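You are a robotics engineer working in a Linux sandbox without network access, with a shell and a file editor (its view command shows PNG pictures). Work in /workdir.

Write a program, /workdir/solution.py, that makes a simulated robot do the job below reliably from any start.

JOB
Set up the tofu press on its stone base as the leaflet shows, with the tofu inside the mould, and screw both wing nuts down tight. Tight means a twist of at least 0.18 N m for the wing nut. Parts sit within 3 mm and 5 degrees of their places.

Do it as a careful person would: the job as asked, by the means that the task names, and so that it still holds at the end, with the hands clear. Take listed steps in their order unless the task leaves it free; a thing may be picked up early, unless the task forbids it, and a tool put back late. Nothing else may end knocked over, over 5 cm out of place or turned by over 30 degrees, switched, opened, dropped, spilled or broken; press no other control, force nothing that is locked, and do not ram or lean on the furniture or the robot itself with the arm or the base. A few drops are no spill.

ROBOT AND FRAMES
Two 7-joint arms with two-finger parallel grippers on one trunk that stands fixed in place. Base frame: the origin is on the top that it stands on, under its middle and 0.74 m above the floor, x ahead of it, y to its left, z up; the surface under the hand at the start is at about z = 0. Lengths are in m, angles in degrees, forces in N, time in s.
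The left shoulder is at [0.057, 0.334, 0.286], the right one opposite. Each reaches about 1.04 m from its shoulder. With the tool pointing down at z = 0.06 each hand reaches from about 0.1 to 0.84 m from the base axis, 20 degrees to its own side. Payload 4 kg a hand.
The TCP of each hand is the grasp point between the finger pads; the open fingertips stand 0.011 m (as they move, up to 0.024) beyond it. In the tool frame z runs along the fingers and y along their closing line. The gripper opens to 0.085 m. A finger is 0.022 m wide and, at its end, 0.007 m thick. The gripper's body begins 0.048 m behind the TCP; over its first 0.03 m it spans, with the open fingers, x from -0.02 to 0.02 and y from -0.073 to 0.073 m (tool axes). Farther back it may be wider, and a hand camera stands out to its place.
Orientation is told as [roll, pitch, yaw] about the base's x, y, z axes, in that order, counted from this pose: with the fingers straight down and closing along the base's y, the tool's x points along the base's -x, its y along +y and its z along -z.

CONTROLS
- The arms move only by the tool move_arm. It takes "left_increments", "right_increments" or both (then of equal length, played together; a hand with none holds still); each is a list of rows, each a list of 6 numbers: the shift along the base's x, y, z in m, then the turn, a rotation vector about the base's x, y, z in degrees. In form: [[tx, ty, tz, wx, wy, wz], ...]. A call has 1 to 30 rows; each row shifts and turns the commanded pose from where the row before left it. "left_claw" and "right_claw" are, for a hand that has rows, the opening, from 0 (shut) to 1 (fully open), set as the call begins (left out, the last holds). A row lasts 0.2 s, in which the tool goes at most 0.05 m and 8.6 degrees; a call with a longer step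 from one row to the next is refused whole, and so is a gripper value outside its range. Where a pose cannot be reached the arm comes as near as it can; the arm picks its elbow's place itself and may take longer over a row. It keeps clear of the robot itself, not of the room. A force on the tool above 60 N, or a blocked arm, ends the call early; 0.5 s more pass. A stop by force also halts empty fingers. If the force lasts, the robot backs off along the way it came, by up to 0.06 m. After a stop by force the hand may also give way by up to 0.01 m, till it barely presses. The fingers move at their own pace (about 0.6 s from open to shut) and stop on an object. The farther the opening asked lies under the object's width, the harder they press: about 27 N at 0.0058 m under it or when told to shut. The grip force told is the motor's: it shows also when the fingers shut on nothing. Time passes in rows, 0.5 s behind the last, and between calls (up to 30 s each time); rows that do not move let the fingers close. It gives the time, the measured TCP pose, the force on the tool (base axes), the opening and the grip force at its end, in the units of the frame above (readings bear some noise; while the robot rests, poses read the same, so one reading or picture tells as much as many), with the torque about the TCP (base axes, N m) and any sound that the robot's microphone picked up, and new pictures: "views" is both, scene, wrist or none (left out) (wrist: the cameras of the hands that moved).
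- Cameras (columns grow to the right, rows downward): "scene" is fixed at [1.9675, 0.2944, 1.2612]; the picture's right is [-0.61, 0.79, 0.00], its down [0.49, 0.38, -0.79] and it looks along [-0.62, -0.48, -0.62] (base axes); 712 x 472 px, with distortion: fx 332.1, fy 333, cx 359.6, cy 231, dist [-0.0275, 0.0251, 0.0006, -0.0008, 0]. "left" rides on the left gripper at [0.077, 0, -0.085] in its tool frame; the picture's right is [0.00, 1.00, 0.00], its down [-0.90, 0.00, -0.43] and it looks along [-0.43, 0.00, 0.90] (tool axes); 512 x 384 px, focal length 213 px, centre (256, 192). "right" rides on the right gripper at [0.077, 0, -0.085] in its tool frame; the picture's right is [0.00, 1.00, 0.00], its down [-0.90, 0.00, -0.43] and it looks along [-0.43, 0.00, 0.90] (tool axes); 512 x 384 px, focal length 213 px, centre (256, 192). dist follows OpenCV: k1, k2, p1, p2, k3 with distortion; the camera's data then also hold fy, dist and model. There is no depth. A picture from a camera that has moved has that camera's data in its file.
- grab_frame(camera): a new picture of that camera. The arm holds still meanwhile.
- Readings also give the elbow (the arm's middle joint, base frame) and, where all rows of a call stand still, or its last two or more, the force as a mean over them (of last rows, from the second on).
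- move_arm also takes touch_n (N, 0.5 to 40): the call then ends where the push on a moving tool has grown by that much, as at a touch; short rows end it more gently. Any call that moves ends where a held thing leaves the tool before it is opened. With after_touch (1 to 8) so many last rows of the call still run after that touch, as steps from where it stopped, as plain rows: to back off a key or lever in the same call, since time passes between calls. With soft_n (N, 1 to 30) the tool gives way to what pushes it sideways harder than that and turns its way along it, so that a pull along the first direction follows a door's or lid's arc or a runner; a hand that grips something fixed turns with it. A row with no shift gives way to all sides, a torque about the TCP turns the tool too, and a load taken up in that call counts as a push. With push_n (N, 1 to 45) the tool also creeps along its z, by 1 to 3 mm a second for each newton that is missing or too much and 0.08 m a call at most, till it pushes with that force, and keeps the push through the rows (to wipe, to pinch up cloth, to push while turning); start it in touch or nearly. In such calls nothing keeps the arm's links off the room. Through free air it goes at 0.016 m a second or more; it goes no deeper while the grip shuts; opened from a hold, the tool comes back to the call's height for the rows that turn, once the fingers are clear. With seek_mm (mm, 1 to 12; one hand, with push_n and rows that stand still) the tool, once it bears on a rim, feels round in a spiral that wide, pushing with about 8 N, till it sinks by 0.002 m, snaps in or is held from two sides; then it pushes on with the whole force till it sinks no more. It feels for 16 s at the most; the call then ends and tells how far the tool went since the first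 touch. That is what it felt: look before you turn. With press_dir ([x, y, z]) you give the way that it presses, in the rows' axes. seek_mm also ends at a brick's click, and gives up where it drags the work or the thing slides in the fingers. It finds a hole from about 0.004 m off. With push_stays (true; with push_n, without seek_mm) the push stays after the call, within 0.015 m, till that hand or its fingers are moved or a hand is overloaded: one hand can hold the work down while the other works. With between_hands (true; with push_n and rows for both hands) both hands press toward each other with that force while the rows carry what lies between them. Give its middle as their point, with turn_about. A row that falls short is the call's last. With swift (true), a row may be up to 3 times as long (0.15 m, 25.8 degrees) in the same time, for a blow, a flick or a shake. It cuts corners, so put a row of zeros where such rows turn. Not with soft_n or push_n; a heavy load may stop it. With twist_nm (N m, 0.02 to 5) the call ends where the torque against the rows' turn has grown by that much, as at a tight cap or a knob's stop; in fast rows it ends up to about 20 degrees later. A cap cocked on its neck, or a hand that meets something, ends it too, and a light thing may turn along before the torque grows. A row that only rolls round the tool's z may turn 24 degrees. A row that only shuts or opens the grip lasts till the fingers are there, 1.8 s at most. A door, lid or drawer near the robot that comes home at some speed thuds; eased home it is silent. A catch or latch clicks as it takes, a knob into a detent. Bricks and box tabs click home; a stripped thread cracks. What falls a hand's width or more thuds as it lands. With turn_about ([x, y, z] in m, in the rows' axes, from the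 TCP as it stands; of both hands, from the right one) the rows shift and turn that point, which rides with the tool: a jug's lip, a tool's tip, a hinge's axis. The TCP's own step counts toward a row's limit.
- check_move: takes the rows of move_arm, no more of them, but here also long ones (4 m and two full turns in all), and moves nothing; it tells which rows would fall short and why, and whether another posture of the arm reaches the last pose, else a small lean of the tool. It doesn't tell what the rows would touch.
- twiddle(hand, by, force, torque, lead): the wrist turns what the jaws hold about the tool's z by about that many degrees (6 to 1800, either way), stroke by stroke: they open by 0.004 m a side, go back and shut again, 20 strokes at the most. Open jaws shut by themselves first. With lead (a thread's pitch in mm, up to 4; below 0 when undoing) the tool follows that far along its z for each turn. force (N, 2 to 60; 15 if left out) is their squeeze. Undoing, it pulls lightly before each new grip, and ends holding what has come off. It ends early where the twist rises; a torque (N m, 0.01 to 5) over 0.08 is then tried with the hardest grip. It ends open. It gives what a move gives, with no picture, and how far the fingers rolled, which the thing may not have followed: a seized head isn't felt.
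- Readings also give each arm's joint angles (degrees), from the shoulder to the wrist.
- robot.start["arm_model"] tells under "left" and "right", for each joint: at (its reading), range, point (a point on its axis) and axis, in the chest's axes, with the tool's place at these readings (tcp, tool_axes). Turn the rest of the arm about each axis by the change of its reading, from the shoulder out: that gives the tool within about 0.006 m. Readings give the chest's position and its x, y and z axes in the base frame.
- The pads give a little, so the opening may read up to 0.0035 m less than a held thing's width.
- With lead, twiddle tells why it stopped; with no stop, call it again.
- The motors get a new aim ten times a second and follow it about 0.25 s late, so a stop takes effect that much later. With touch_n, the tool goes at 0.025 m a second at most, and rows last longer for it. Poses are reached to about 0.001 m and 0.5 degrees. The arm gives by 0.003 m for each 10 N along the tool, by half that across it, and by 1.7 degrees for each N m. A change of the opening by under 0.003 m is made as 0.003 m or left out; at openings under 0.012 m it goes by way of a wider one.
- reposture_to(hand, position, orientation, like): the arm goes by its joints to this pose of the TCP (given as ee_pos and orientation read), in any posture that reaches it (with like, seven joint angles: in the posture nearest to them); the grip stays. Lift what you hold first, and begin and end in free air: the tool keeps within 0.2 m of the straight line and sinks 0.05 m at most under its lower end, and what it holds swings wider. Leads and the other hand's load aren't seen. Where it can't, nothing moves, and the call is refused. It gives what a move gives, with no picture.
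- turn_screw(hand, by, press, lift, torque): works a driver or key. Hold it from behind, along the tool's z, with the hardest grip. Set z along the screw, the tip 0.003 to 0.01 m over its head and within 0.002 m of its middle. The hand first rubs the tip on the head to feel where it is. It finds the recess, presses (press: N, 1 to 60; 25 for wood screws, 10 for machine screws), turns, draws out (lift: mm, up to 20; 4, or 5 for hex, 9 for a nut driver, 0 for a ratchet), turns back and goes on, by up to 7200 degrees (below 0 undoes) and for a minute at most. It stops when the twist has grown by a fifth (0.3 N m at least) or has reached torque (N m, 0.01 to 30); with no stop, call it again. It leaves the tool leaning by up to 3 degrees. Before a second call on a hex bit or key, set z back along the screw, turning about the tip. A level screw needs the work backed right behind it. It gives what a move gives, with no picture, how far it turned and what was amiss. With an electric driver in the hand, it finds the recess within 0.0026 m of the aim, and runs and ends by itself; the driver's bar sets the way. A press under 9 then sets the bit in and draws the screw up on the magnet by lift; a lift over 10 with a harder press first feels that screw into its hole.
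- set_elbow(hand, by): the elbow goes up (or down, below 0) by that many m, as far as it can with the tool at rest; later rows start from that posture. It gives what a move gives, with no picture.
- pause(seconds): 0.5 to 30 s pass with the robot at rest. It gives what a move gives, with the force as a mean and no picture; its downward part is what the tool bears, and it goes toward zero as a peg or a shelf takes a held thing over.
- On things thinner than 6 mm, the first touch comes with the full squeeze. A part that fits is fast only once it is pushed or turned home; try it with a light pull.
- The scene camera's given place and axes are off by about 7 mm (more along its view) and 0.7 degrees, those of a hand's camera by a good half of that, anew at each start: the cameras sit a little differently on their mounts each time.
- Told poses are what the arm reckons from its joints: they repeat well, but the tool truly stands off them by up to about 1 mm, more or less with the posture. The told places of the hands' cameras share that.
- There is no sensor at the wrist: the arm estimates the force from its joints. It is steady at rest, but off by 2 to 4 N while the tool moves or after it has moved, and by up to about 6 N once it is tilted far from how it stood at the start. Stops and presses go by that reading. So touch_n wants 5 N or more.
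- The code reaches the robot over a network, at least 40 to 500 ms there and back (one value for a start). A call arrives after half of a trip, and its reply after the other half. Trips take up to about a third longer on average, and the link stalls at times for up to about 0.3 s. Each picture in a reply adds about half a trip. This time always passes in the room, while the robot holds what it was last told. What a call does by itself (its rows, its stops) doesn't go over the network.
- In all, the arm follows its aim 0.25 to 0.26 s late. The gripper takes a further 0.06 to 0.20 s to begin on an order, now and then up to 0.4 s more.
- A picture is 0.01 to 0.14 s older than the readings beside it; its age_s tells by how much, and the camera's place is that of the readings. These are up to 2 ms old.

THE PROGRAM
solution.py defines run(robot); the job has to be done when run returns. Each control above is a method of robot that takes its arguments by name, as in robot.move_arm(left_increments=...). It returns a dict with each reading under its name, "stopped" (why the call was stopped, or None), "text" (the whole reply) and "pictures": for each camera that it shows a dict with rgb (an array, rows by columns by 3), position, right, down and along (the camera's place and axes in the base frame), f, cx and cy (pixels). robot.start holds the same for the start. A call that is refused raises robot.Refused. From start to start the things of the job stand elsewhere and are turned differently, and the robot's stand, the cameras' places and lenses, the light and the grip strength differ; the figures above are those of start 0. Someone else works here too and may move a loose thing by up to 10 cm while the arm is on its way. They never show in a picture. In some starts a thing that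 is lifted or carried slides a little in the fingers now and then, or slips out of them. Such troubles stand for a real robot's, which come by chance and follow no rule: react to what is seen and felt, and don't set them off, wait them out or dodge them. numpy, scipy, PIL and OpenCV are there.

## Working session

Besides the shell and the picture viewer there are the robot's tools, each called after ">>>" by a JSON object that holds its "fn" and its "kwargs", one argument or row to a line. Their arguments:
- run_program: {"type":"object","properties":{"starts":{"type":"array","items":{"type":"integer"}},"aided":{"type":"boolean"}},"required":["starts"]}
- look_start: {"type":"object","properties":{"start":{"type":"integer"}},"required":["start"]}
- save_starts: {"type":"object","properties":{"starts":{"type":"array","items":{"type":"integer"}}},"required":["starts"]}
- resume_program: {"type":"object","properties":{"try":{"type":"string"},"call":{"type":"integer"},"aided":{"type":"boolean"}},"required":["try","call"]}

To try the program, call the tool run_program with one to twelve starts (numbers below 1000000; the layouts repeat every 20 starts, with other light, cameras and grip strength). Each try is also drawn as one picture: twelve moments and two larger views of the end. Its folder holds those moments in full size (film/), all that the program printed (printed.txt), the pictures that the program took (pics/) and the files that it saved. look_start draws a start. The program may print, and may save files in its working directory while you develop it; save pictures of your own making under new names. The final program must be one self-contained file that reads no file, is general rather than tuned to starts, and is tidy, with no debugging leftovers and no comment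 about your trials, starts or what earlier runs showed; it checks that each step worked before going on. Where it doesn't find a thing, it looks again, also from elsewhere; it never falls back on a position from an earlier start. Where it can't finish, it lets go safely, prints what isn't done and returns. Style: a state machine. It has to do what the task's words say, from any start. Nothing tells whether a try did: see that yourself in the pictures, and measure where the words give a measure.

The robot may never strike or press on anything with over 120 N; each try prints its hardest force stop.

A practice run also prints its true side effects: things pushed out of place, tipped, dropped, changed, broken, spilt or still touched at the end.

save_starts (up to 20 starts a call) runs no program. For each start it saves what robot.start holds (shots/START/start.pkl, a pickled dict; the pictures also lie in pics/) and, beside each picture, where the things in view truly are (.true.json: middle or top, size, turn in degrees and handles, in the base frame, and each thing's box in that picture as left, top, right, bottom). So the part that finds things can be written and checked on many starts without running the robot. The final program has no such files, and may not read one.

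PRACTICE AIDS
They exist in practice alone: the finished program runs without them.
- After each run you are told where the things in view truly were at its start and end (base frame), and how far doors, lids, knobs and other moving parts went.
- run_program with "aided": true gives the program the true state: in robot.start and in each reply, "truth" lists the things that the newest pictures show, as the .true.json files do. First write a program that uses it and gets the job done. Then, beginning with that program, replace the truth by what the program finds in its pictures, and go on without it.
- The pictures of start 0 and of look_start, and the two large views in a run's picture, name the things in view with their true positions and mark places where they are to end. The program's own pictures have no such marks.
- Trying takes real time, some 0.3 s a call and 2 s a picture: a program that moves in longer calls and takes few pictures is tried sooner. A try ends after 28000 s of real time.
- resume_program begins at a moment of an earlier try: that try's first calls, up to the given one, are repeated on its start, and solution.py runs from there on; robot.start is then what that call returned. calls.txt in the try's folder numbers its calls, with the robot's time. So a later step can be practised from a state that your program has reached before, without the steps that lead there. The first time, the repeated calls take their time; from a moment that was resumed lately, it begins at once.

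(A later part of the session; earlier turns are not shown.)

View /workdir/v/last.png

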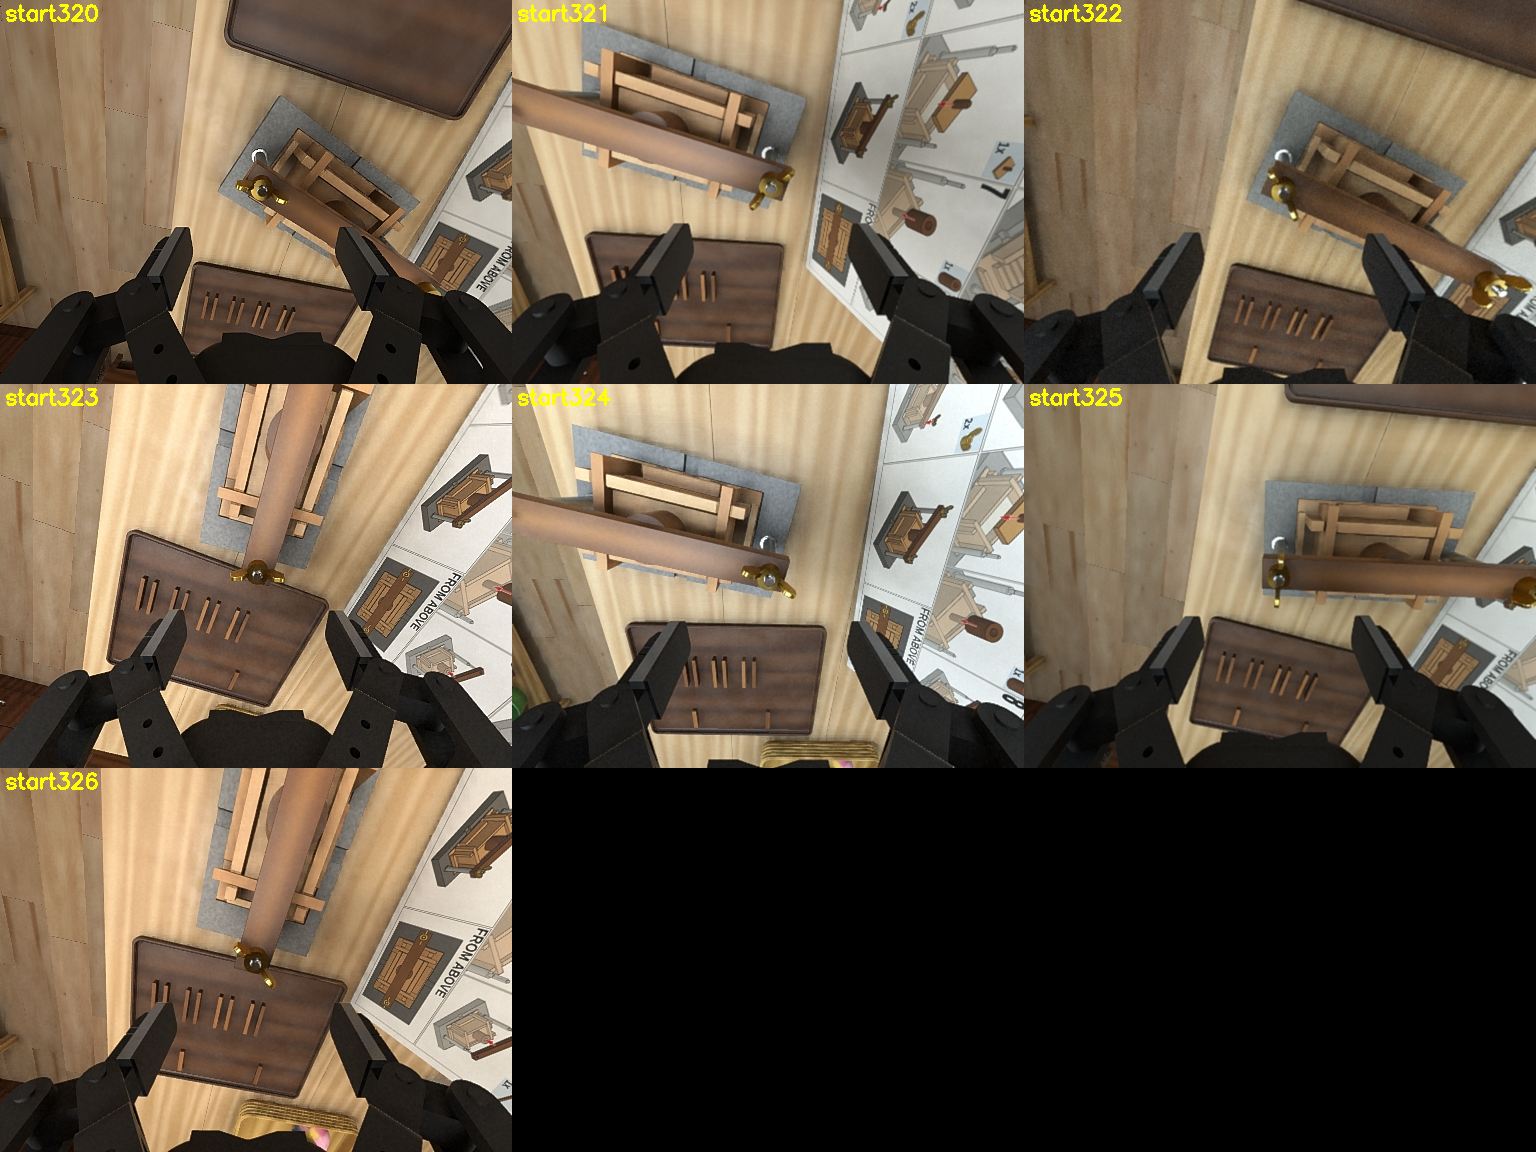

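View /workdir/runs/069_start324/film.png

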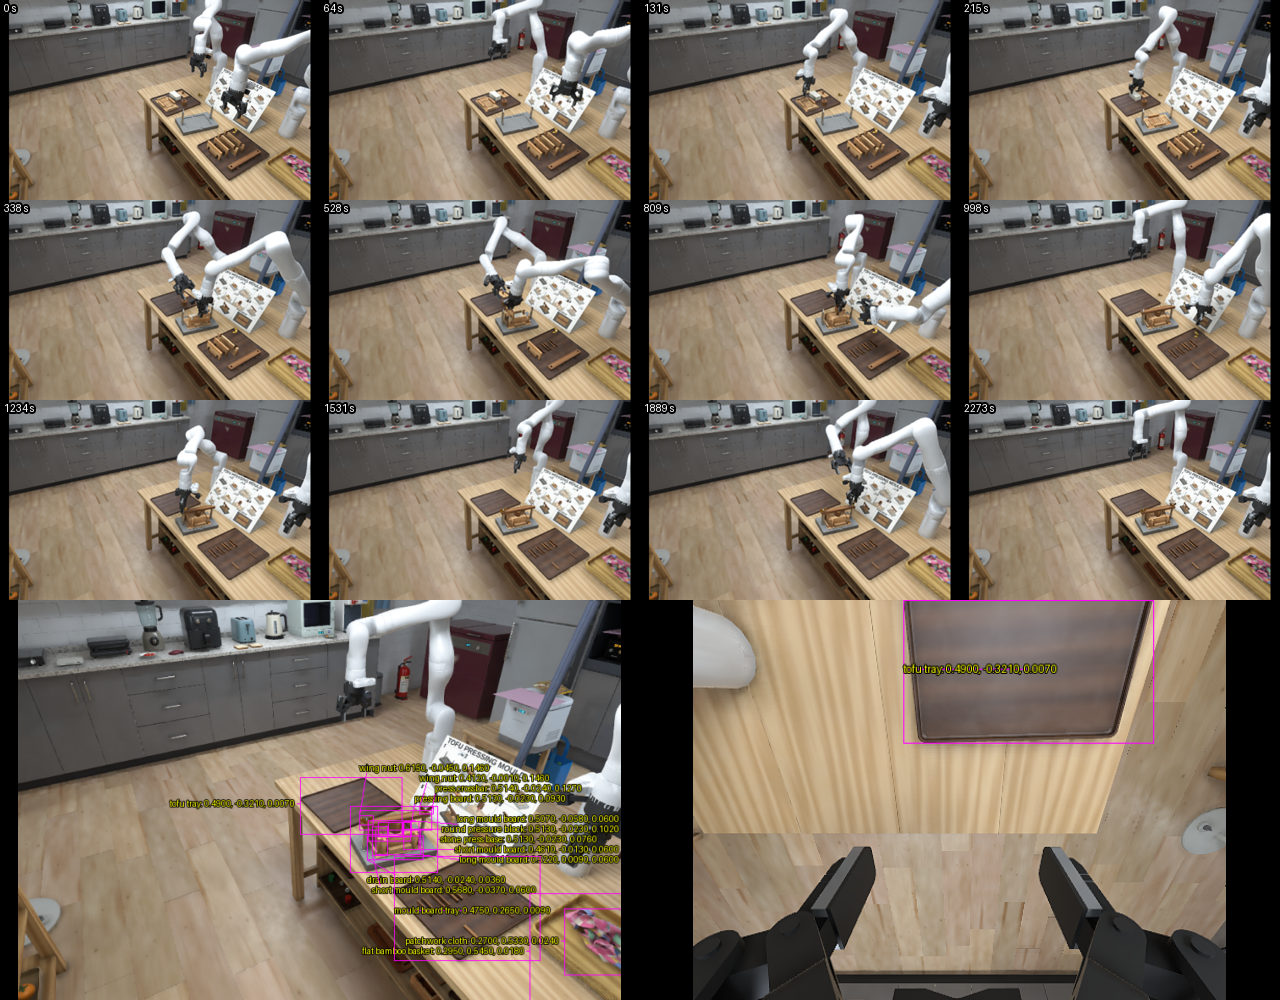

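```bash
cd /workdir; grep -n "finds no way" -r src; sed -n 1,5p runs/069_start324/calls.txt | cut -c1-300; wc -l runs/069_start324/calls.txt
```

```text
src/h_pilot.py:68:                raise Trouble(f"the {self.name} arm finds no way to its goal")
1 0.3 s check_move
2 4.4 s move_arm
3 4.8 s check_move
4 7.5 s move_arm
5 7.9 s grab_frame
1182 runs/069_start324/calls.txt
```

```bash
cd /workdir && ls -la src && cat src/i_*.py
```

```text
total 132
drwxr-xr-x 2 agent agent  4096 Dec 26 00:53 .
drwxr-xr-x 9 agent agent  4096 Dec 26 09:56 ..
-rw-r--r-- 1 agent agent  6992 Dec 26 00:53 a_geom.py
-rw-r--r-- 1 agent agent  5832 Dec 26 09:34 b_models.py
-rw-r--r-- 1 agent agent 11474 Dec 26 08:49 c_vision.py
-rw-r--r-- 1 agent agent  9919 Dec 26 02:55 d_search.py
-rw-r--r-- 1 agent agent  8872 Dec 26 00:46 e_arm.py
-rw-r--r-- 1 agent agent 13221 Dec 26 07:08 f_bench.py
-rw-r--r-- 1 agent agent  8278 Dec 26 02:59 g_parts.py
-rw-r--r-- 1 agent agent 16331 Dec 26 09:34 h_pilot.py
-rw-r--r-- 1 agent agent 28087 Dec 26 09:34 i_job.py


# ---------------------------------------------------------------- the job, as a state machine

class Job:
    """Each state is a method that does one thing, checks it, and returns the next state."""

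    PATIENCE, STROKES = 8, 18
    SIDES = {"right": ["drain board", "tofu", "pressing board", "block", "wing nut"],
             "left": ["crossbar", "long board", "long board", "short board", "short board", "wing nut"]}

    def __init__(self, robot):
        self.robot = robot
        self.bench = Bench()
        self.arms = right, left = [Pilot(robot, name, self.bench) for name in ("right", "left")]
        right.partner, left.partner = left, right
        self.arm = left
        self.uncalibrated = list(self.arms)
        self.todo = list(ORDER)
        self.part = None
        self.moves = []
        self.side_error = self.placed = self.trouble = self.missed_at = None
        self.troubles = self.surveys = self.searches = self.attempts = self.shifts = self.strokes = 0

    def run(self):
        state = self.next_part
        while state:
            try:
                note(state.__name__, self.todo[:1])
                state = state()
            except (Trouble, ValueError, self.robot.Refused) as trouble:
                print(f"{self.todo[0]}: {trouble}")
                if isinstance(trouble, ValueError): note("Error", __import__("traceback").format_exc()[-900:])  #DBG
                self.troubles += 1
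                self.trouble = trouble
                state = self.recover if self.troubles <= self.PATIENCE + 3 else self.finish

    @property
    def move(self):
        return self.moves[0]

    @property
    def goal(self):
        return self.bench.base.pose @ self.move.goal

    def use(self, arm):
        arm.partner.park()
        self.arm = arm

    def overview(self):
        """Pictures of the table on the side of the arm, from other places each time."""
        arm, views = self.arm, []
        nudge = np.array([(0, 0), (0, 0), (0.05, -0.06), (-0.02, 0.06), (0.04, 0.03)][self.surveys % 5])
        self.surveys += 1
        for spot, yaw in (((0.52, 0.28), 35), ((0.44, 0.20), 90), ((0.44, 0.28), 140)):
            x, y = spot + nudge
            arm.travel(viewing_pose(np.array([x, y * arm.side, 0]), yaw * arm.side, 18, 0.44), FULL_OPENING)
            views.append(arm.look())
        return views

    # ------------------------------------------------------------ states: finding things

    def get_bearings(self):
        """Finds the base and the things on one side, and learns how that side's camera sits on its hand."""
        bench, arm = self.bench, self.uncalibrated[0]
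        self.use(arm)
        views = self.overview()
        finds = [find for view in views
                 for find in Bench().detect([view], "base", rest_poses("base", (0.52, 0), 0), 0.2, 2)]
        share, base = max(finds, key=lambda find: find[0], default=(0, None))
        note("base", share)
        if share < 0.5:
            raise Trouble("the stone base was not found")
        bench.press = [base]
        self.calibrate()
        self.uncalibrated.pop(0)
        for kind, poses, reach in (("leaflet", [flat_pose(0.2, 0, 0, yaw) for yaw in range(70, 111, 2)], 0.16),
                                   ("tray", rest_poses("tray", (0.48, 0.29 * arm.side), 0), 0.2)):
            if kind == "tray" or all(thing.kind != kind for thing in bench.furnishings):
                finds = bench.detect(views, kind, poses, reach, 6)
                note(kind, [round(f[0], 2) for f in finds], finds[0][1].centre * 1000 if finds else "")
                bench.furnishings += [thing for share, thing in finds[:1] if share > 0.45]
        self.take_stock(views)
        for thing in bench.things:
            bench.make_room(thing)
        bench.stands = [Thing(stand, levelled(part.pose, TRAY_FLOOR * MM) @ pose(x * MM * X))
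                        for part in bench.loose for stand, x in STANDS.get(part.kind, [])]
        return self.next_part

    def calibrate(self):
        """Looks at the base from all round, and finds the camera mount with which the pictures agree."""
        arm, base = self.arm, self.bench.base
        angles = (-100, 25), (-35, 15), (35, 40), (100, 5), (60, 15), (50, -30)
        views = arm.look_at(base.pose[:3, 3] + 0.05 * Z, 0.30, angles)
        for view in views:
            poses = [levelled(base.pose, 0) @ flat_pose(0, 0, 0, swing) for swing in (-2, 0, 2)]
            view.error[:3] = base.pose[:3, 3] - search([view], base.shape, poses, 0.03)[0][:3, 3]
        body = Body([base], (30, 30, 0.7), (0.05, 0.05, 10), expected=levelled(base.pose, 0))
        fit(views, [body], [], reaches=(7, 6, 5, 4, 3, 3), view_play=(6, 0.5))
        fit(views, [body], [], reaches=(3, 3, 2, 2, 2, 2), calibrate=arm)
        note("cal", [round(support([view], base, []), 2) for view in views], twist_between(CAMERA, arm.mount) * 1000)
        if len(views) < 3 or min(support([view], base, []) for view in views) < 0.5:
            arm.mount = CAMERA
            raise Trouble(f"the pictures of the {arm.name} camera do not agree")
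        arm.outline_margin = 1.5 * MM
        arm.grey = np.median(np.vstack([view.sample(view.project(apply(base.pose, base.shape.core[:16]))[0])
                                        for view in views]), axis=0)

    def take_stock(self, views):
        """Finds those of the parts laid out on this arm's side that are not known yet."""
        for kind in self.SIDES[self.arm.name]:
            if len(self.bench.lying(kind)) < self.todo.count(kind):
                poses = rest_poses(kind, (0.46, 0.27 * self.arm.side), (13 if kind == "crossbar" else 3) * MM)
                finds = self.bench.detect(views, kind, poses, 0.27)
                note(kind, [round(f[0], 2) for f in finds], finds[0][1].centre * 1000 if finds else "")
                self.bench.loose += [part for share, part in finds[:1] if share > 0.42]

    def next_part(self):
        if not self.todo or self.troubles > self.PATIENCE:
            return self.finish
        if self.uncalibrated:
            return self.get_bearings
        if self.placed is not None:
            return self.inspect
        known = self.bench.lying(self.todo[0])
        if not known:
            return self.look_around
        self.part = max(known, key=lambda part: (part is self.part, part.pose[1, 3] * self.arm.side > 0))
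        self.use(self.arms[int(self.part.pose[1, 3] > 0)])
        return self.examine

    def look_around(self):
        """Searches both sides of the table for a part of the kind that comes next."""
        bench, kind = self.bench, self.todo[0]
        known = len(bench.lying(kind))
        for arm in sorted(self.arms, key=lambda arm: (kind not in self.SIDES[arm.name], arm is not self.arm)):
            self.use(arm)
            views = self.overview()
            self.part = bench.find_stray(views, kind, (0.47, 0.22 * arm.side), 0.28)
            if not self.part:
                self.take_stock(views)
            if len(bench.lying(kind)) > known:
                return self.next_part
        raise Trouble("it is nowhere to be seen")

    def look_nearby(self):
        """Searches around the spot where the part went missing. Every other time it leaves that to a wider search."""
        self.bench.loose.remove(self.part)
        if not self.searches:
            self.missed_at = self.part.centre * (1, 1, 0)
        self.searches += 1
        self.use(self.arms[int(self.missed_at[1] > 0)])
        if self.searches % 2 == 0:
            return self.look_around
        angles = np.array([(65, 22), (0, 36), (-65, 22)]) + (12 * (self.searches - 1), 0)
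        views = self.arm.look_at(self.missed_at + 0.02 * Z, 0.32, angles)
        self.part = self.bench.find_stray(views, self.part.kind, self.missed_at, 0.14)
        for view in views:
            record(view, self.bench.things)
        return self.next_part if self.part else self.look_around

    def examine(self):
        """Takes a close look at the part from two sides, and from a third if it had to be searched for."""
        part, bench = self.part, self.bench
        bench.make_room(part)
        angles = [(50, 22)] + [(0, 38)] * bool(self.searches) + [(-50, 22)]
        views = self.arm.look_at(part.centre, 0.14 + 0.6 * part.shape.radius, angles)
        before = part.pose
        share = bench.locate(views, part)
        note("examine", share, part.centre * 1000, part.pose[2, :3], TRUTH(views[-1], part))
        for view in views:
            record(view, bench.things)
        if share > SEEN - 0.02 * min(self.searches, 4) and colour_match(views, part, bench.things) > 0.45:
            return self.return_to_nut if self.is_ready_to_screw(views) else self.plan
        part.pose = before
        raise Lost("it is not where it was seen")

    # ------------------------------------------------------------ states: fitting a part

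    def plan(self):
        """Chooses how to take the part to its seat, with one hand or two. If it is hemmed in, its twin goes first."""
        near, far = self.arm, self.arm.partner
        planners = [near.fit_alone, far.fit_alone, near.fit_with_partner, far.fit_with_partner]
        twins = [part for part in self.bench.lying(self.part.kind) if part is not self.part and not self.shifts
                 and np.linalg.norm(part.centre - self.part.centre) < 2 * part.shape.radius]
        for planner in planners + [near.move_aside, far.move_aside] * (self.shifts < 4 and not twins):
            moves = planner(self.part)
            if moves:
                note("plan", [(m.arm.name, m.purpose, m.grip.cost, round(m.arm.slack(m.goal @ m.grip.hand)), np.int32(m.goal[:3, 3] * 1000).tolist()) for m in moves])
                self.moves = [move._replace(goal=inverse(self.bench.base.pose) @ move.goal) for move in moves]
                self.use(self.move.arm)
                return self.pick
        if twins:
            self.part, self.shifts = twins[0], 1
            return self.next_part
        if self.part.failed_grips and self.part.kind != "wing nut":
            self.part.failed_grips = []
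            return self.plan
        return self.nudge

    def nudge(self):
        """Pushes a part that lies too near to something into the open."""
        self.shifts += 1
        if self.shifts > 8:
            raise Trouble("no grip is free")
        arm = self.arm
        start, end = arm.shove(self.part)
        ahead = unit(end[:3, 3] - start[:3, 3])
        self.part.pushes.append((self.part.centre, ahead))
        arm.travel(shifted(start, 0.04 * Z), 0)
        if not arm.feel(start):
            arm.feel(end, touch=7)
            self.part.pose = shifted(self.part.pose, twist_between(start, arm.pose)[:3] * (0.7, 0.7, 0))
            arm.go(shifted(arm.pose, -4 * MM * ahead))
        arm.go(shifted(arm.pose, 0.05 * Z), stride=0.015)
        self.part.failed_grips = []
        return self.examine

    def close_in(self, arm, grip, outward):
        """From 0.06 m off in the direction outward, looks at the part once more, goes to it and grips it."""
        part, giver = self.part, arm.partner
        scene = self.bench.things + [giver.body]
        part.failed_grips.append(grip)
        arm.travel(shifted(part.pose @ grip.hand, 0.06 * outward), grip.opening)
        view = arm.look()
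        if giver.load:
            find_in_hand([view], part, giver.pose, scene)
        else:
            fit([view], [Body([part], (2, 2, 0.5), (0.3, 0.3, 2))], scene, view_play=RIGID)
        share = evidence([view], part, scene)
        record(view, scene)
        if share < SEEN - (0.22 if giver.load else 0.05):
            part.failed_grips = []
            raise Trouble("it is no longer where it was seen")
        goal = part.pose @ grip.hand
        arm.go(shifted(goal, 0.035 * outward), stride=0.015)
        for distance in (4 * MM, 0):
            if arm.feel(shifted(goal, distance * outward)) and gap(arm.pose, goal)[0] > 2.5 * MM:
                raise Trouble("the fingers met something")
        shut = max(grip.width - 14, 0)
        if part.kind == "tofu":
            arm.cradle(grip.width)
        else:
            arm.set_opening(shut)
        note("pick", share, twist_between(goal, arm.pose)[:3] * 1000, arm.opening, arm.squeeze, arm.force, TRUTH(view, part))
        if arm.opening < shut + 2 and not giver.load:
            raise Lost("the fingers closed on nothing")
        if not self.is_gripping(arm, grip):
            raise Trouble("the fingers did not close on it")
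        view = arm.look()
        astray = twist_between(np.eye(4), inverse(view.hand) @ goal) * (1, 0, 1, 0, 1, 0)
        arm.hold = twisted(np.eye(4), astray) @ inverse(grip.hand)
        part.pose = view.hand @ arm.hold
        record(view, scene)
        if not giver.load and lies_elsewhere(view, part, scene):
            raise Trouble("it was moved as the fingers came")
        arm.load, part.failed_grips = part, []
        self.attempts = self.searches = 0

    def pick(self):
        outward = way_out(self.part.pose @ self.move.grip.hand)
        self.close_in(self.arm, self.move.grip, outward)
        self.arm.go(shifted(self.arm.pose, 0.02 * outward), stride=0.006)
        return self.carry

    def is_gripping(self, arm, grip):
        if self.part.kind == "tofu":
            return 0 < grip.width - arm.opening < 20 and (arm.squeeze > 0.8 or arm.mean_squeeze() > 0.35)
        return abs(arm.opening - grip.width) < 4.5

    def follow_load(self):
        """Checks that the part is still in the fingers, and notes where the hand has brought it."""
        self.part.pose = self.arm.pose @ self.arm.hold
        if not self.is_gripping(self.arm, self.move.grip):
            raise Trouble("it slipped out of the fingers")

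    def hand_for(self, height):
        """The hand's pose that brings the part so many mm above its goal."""
        return shifted(self.goal, height * MM * Z) @ inverse(self.arm.hold)

    def carry(self):
        height = {FIT: FITS[self.part.kind].gates[0] + 24, PUT_DOWN: 60, PASS_ON: 0}[self.move.purpose]
        self.follow_load()
        self.arm.travel(self.hand_for(height))
        self.follow_load()
        if self.move.purpose == FIT:
            self.arm.partner.watch_over(self.arm.pose, self.hand_for(0), skip=2 * self.troubles)
            self.side_error = None
        return {FIT: self.lower, PUT_DOWN: self.put_down, PASS_ON: self.take_over}[self.move.purpose]

    def take_over(self):
        """The other hand grips the part that is held out to it, and the first lets go."""
        giver, (taker, grip, _, _) = self.arm, self.moves[1]
        self.close_in(taker, grip, -(self.part.pose @ grip.hand)[:3, 2])
        giver.set_opening(self.moves.pop(0).grip.opening)
        giver.load, self.arm = None, taker
        giver.draw_back(0.07)
        giver.park()
        return self.carry

    def watch(self):
        """Measures, from above and from the side, how the part sits in the hand and where the press is."""
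        part, bench, arm = self.part, self.bench, self.arm
        views = top, side = arm.look(), arm.partner.look()
        self.follow_load()
        if part.kind == "tofu":
            part.shape = model_tofu(round(arm.opening))
        scene = bench.things + [arm.body]
        if self.side_error is None:
            bench.nudge_press(top, scene)
            align(side, bench.press, scene)
            fit(views, [bench.press_body()], scene, (4, 3, 3, 2), (RIGID, LOOSE))
        else:
            side.error = self.side_error
        if not bench.shows_press(views, scene):
            record(side, scene)
            record(top, scene)
            raise Displaced("the press is no longer where it was seen")
        slid = find_in_hand(views, part, top.hand, scene)
        fit(views, [Body([part], 1, (1.5, 2, 2), axes=top.hand[:3, :3]), bench.press_body()], scene, (3, 2, 2),
            (RIGID, LOOSE))
        self.side_error = side.error
        change = twist_between(arm.hold, inverse(top.hand) @ part.pose)
        arm.hold = twisted(arm.hold, change * (1 if slid else 0.6))
        part.pose = top.hand @ arm.hold
        error = twist_between(self.move.goal, inverse(bench.base.pose) @ part.pose)  #DBG
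        note("  watch", np.array([support([view], thing, scene) for thing in (part, bench.base) for view in views]), "chg", np.r_[change[:3] * 1000, np.degrees(change[3:])].round(1), "err", np.r_[error[:3] * 1000, np.degrees(error[3:])].round(1), "F", round(arm.force[2]), TRUTH(top, part))
        for view in views:
            record(view, scene)
        if max(evidence([view], part, scene) for view in views) < SEEN - 0.12:
            raise Trouble("it is not seen between the fingers")
        return misfit(part, self.goal)

    def lower(self):
        """Steers the part down by sight, in small steps wherever it is about to enter a close fit."""
        arm, (gates, play), stop = self.arm, FITS[self.part.kind], self.move.grip.stop
        aside, height = self.watch()
        hovers, unloaded = 0, arm.force[2]
        while height > stop + 0.5:
            gate = max([gate for gate in gates if gate < height + 0.5], default=-9)
            if self.part.kind == "pressing board" and height < gates[0] - 2:
                self.aim_at_middle()
            lined_up = aside < play * (0.55 + 0.05 * hovers)
            if height - gate > 10:
                goal = self.hand_for(max(gate + 7, stop - 1.5))
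            elif height - gate > 3.2 or (height > gate and not lined_up):
                goal = self.hand_for(max(height - 2.7, gate + 1.5))
                goal = twisted(goal, twist_between(goal, arm.pose) * (0.35, 0.35, 0, 0.35, 0.35, 0.35))
                hovers += height - gate < 3.2
            else:
                goal = shifted(arm.pose, min(gate - 2.5 - height, -2.5) * MM * Z)
            touch = 5 + min(2 * self.attempts, 6) * (height < gates[-1] - 3)
            touched = arm.feel(goal, touch)
            aside, height = self.watch()
            borne = arm.force[2] - unloaded
            if height < stop + 2 and (touched or borne > 4):
                break
            if touched or borne > touch + 1:
                note("BLOCKED", height)
                return self.try_again
        return self.start_thread if self.part.kind == "wing nut" else self.release

    def aim_at_middle(self):
        """Moves the goal to the middle of the base, so that the part draws a mould that sits off-centre along."""
        self.moves = [self.move._replace(goal=shifted(self.move.goal, self.move.goal[:3, 3] * (-1, -1, 0)))]

    def try_again(self):
        """By turns, lifts the part a little to line it up anew, and lets the hand feel round for the way in."""
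        self.attempts += 1
        if self.attempts > 6:
            raise Trouble("it does not go home")
        if self.attempts % 2 or self.part.kind == "tofu":
            self.arm.go(shifted(self.arm.pose, 8 * MM * Z), stride=0.004)
        else:
            self.arm.play([[0.0] * 6] * 3, push_n=6, seek_mm=2.5, press_dir=[0, 0, -1])
            note("SEEK", self.arm.force)
        return self.lower

    def put_down(self):
        self.shifts += 1
        self.arm.feel(self.hand_for(-2), touch=5)
        self.part.pose = self.goal
        return self.release

    def start_thread(self):
        """Turns the nut onto its thread as far as the wrist goes, and lets go of it."""
        arm, nut = self.arm, self.part
        arm.partner.park()
        arm.turn_about_z(-STROKE_END - arm.wrist_strain(arm.pose), TIGHT + 0.1, about=nut.pose[:3, 3] - arm.pose[:3, 3])
        nut.pose = flat_pose(*self.goal[:3, 3], heading((arm.pose @ arm.hold)[:3, 0]))
        arm.set_opening(NUT_SPAN + 12)
        arm.load = None
        self.strokes = 0
        view = arm.look()
        fit([view], [Body([nut], (0.7, 0.7, 2), (1, 1, 8))], self.bench.things, view_play=RIGID)
        note("on stud", support([view], nut, self.bench.things), (nut.pose[:3, 3] - self.goal[:3, 3]) * 1000, TRUTH(view, nut))
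        record(view, self.bench.things)
        if evidence([view], nut, self.bench.things) < SEEN - 0.12:
            raise Trouble("it does not stay on the stud")
        nut.pose = flat_pose(*self.goal[:3, 3], heading(nut.pose[:3, 0]))
        return self.screw

    def is_ready_to_screw(self, views):
        """Whether the part is a nut that sits on a stud, and has not been turned there in vain."""
        if self.part.kind == "wing nut" and self.part.pose[2, 3] > SHOULDER * MM:
            self.bench.check_press(views)
        has_sunk = self.part.pose[2, 3] < (BAR_TOP + 5) * MM
        return is_on_stud(self.part, self.bench.base) and (has_sunk or self.strokes <= self.STROKES)

    def return_to_nut(self):
        above = shifted(levelled(self.part.pose, BAR_TOP * MM), 0.065 * Z)
        self.arm.travel(pose(above[:3, 3], hand_rotation(self.arm.easy_yaw(above))), NUT_SPAN + 12)
        self.moves = [Move(self.arm, grips("wing nut")[0], None, FIT)]
        self.strokes = 0
        return self.screw

    def screw(self):
        """Half a turn: the half-open fingers come in behind the wings and push them round like a fork."""
        arm, nut = self.arm, self.part
        self.strokes += 1
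        if self.strokes > self.STROKES:
            raise Trouble("it does not get tight")
        place = pose((*nut.pose[:2, 3], (BAR_TOP + 6 + finger_reach(FORK)) * MM))
        easy = arm.easy_yaw(place)
        meeting = wrap(heading(nut.pose[:3, 0]) + 90 + FORK_ANGLE - easy - 25, 180) + 25
        arm.go(place @ pose(rotation=hand_rotation(easy + meeting + 25)), swing=8)
        arm.set_opening(FORK)
        if abs(arm.opening - FORK) > 4:
            raise Trouble("the fingers do not get in between its wings")
        tight = self.push_round()
        yaw = split_yaw(arm.pose[:3, :3])[0]
        nut.pose = flat_pose(*nut.pose[:2, 3], BAR_TOP * MM, yaw - FORK_ANGLE - 90)
        note("stroke", self.strokes, yaw - FORK_ANGLE - 90, arm.force, arm.moment[2], arm.opening)
        arm.go(place @ pose(rotation=hand_rotation(yaw + 25)))
        arm.set_opening(NUT_SPAN + 12)
        if not tight:
            return self.screw
        self.moves = [self.move._replace(goal=inverse(self.bench.base.pose) @ nut.pose)]
        return self.release

    def push_round(self):
        """Turns to the stroke's end, in small steps while the nut resists. Returns whether it read as tight twice."""
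        arm, slow_steps, proofs, unpried = self.arm, 0, 0, self.arm.opening
        for _ in range(120):
            rest = STROKE_END + arm.wrist_strain(arm.pose)
            if proofs == 2 or rest < 3:
                break
            if slow_steps:
                arm.play([[0, 0, 0, 0, 0, -2.0], [0.0] * 6, [0.0] * 6])
                note("twists", arm.moment[2], arm.squeeze, arm.opening, arm.force)
                proofs += arm.moment[2] >= TIGHT and arm.squeeze >= PRYING
                slow_steps -= 1
            elif arm.turn_about_z(-min(rest, 87), TIGHT + 0.05):
                slow_steps = 12
            if arm.squeeze > PRYING / 4 or arm.opening > unpried + 0.7:
                note("pried", arm.squeeze, arm.opening - unpried) if not slow_steps else None
                slow_steps = max(slow_steps, 12 if arm.squeeze > PRYING / 2 else 4)
            if np.hypot(*arm.force[:2]) > 8:
                raise Trouble("the fingers push it aside")
        return proofs == 2

    def release(self):
        arm = self.arm
        arm.set_opening(min(self.move.grip.opening, self.move.grip.width + 7))
        arm.load = None
        self.part.shape = model(self.part.kind)
        if self.move.purpose == FIT:
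            self.placed = inverse(self.bench.base.pose) @ self.part.pose
        arm.go(shifted(arm.pose, 0.055 * Z), stride=0.01)
        return self.next_part

    def inspect(self):
        """Checks from two sides that the part sits where it should."""
        part, bench, seat = self.part, self.bench, self.move.goal
        self.use(self.arm)
        part.pose = bench.base.pose @ self.placed
        views = self.arm.look_at(part.centre, 0.15 + 0.6 * part.shape.radius, ((-45, 22), (45, 22)))
        bench.check_press(views, [part])
        error = twist_between(seat, inverse(bench.base.pose) @ part.pose)  #DBG
        note("INSPECT", part.kind, support(views, part, bench.things), error[:3] * 1000, np.degrees(error[3:]), TRUTH(views[-1], part))
        aside, height = misfit(part, bench.base.pose @ seat)
        for view in views:
            record(view, bench.things)
        self.placed = None
        if evidence(views, part, bench.things) < SEEN - 0.1 or aside > 2.5 or not -4.5 < height < 2.5:
            raise Trouble("it does not sit in its place")
        seen = inverse(bench.base.pose) @ part.pose
        part.pose = bench.base.pose @ levelled(seen, seat[2, 3])
        fit(views, [Body([part], (2, 2, 0.1), (0.05, 0.05, 2)), bench.press_body()], bench.things, reaches=(2, 2, 2))
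        bench.loose.remove(part)
        bench.press.append(part)
        self.todo.pop(0)
        self.part, self.moves = None, []
        self.troubles = self.searches = self.shifts = 0
        return self.next_part

    # ------------------------------------------------------------ states: trouble, and the end

    def recover(self):
        """Frees the empty hands, and chooses how to go on."""
        lost = isinstance(self.trouble, Lost)
        for arm in (self.arm.partner, self.arm):
            used = [move.grip for move in self.moves if move.arm is arm]
            if arm.load:
                self.part.pose = arm.pose @ arm.hold
                if not self.is_gripping(arm, used[0]):
                    arm.load, lost = None, True
                    self.part.shape = model(self.part.kind)
            if not arm.load and arm.opening < FULL_OPENING - 2:
                arm.set_opening(max([arm.opening] + [grip.opening for grip in used]))
                with suppress(Trouble):
                    arm.draw_back()
        if isinstance(self.trouble, Displaced):
            return self.find_press
        if self.arm.load:
            return self.start_over
        if self.placed is not None:
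            self.arm = self.arm.partner
        return self.look_nearby if lost and self.troubles <= self.PATIENCE else self.next_part

    def start_over(self):
        """With the part still in the hand: brings it to its goal once more, or else puts it down."""
        arm = self.arm
        arm.partner.park()
        with suppress(Trouble):
            arm.go(shifted(arm.pose, 0.02 * Z), stride=0.005)
        self.attempts += 4
        self.follow_load()
        if self.attempts > 7 or self.troubles > self.PATIENCE:
            arm.rise()
            arm.hold = inverse(self.move.grip.hand)
            self.follow_load()
            place = arm.spare_place(self.part, self.move.grip)
            if place is not None:
                self.moves = [self.move._replace(goal=inverse(self.bench.base.pose) @ place, purpose=PUT_DOWN)]
        return self.carry

    def find_press(self):
        """Looks for the press with a free hand, while the other keeps out of the way."""
        holder, seeker = self.arm, self.arm.partner
        seeker.park()
        holder.travel(holder.parking)
        views = seeker.look_at(self.bench.base.centre, 0.33, ((50, 20), (-50, 20)))
        if not self.bench.follow_press(views):
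            raise Displaced("the press was not found")
        seeker.park()
        return self.carry if holder.load else self.next_part

    def finish(self):
        """Lets go of what a hand may still hold, takes both hands out of the way, and reports."""
        for arm in (self.arm, self.arm.partner):
            for step in [arm.let_go] * bool(arm.load) + [arm.park]:
                with suppress(Trouble, ValueError, self.robot.Refused):
                    step()
        print(f"Not done: {', '.join(self.todo)}." if self.todo else "The press is set up and both nuts are tight.")


def run(robot):
    Job(robot).run()
```

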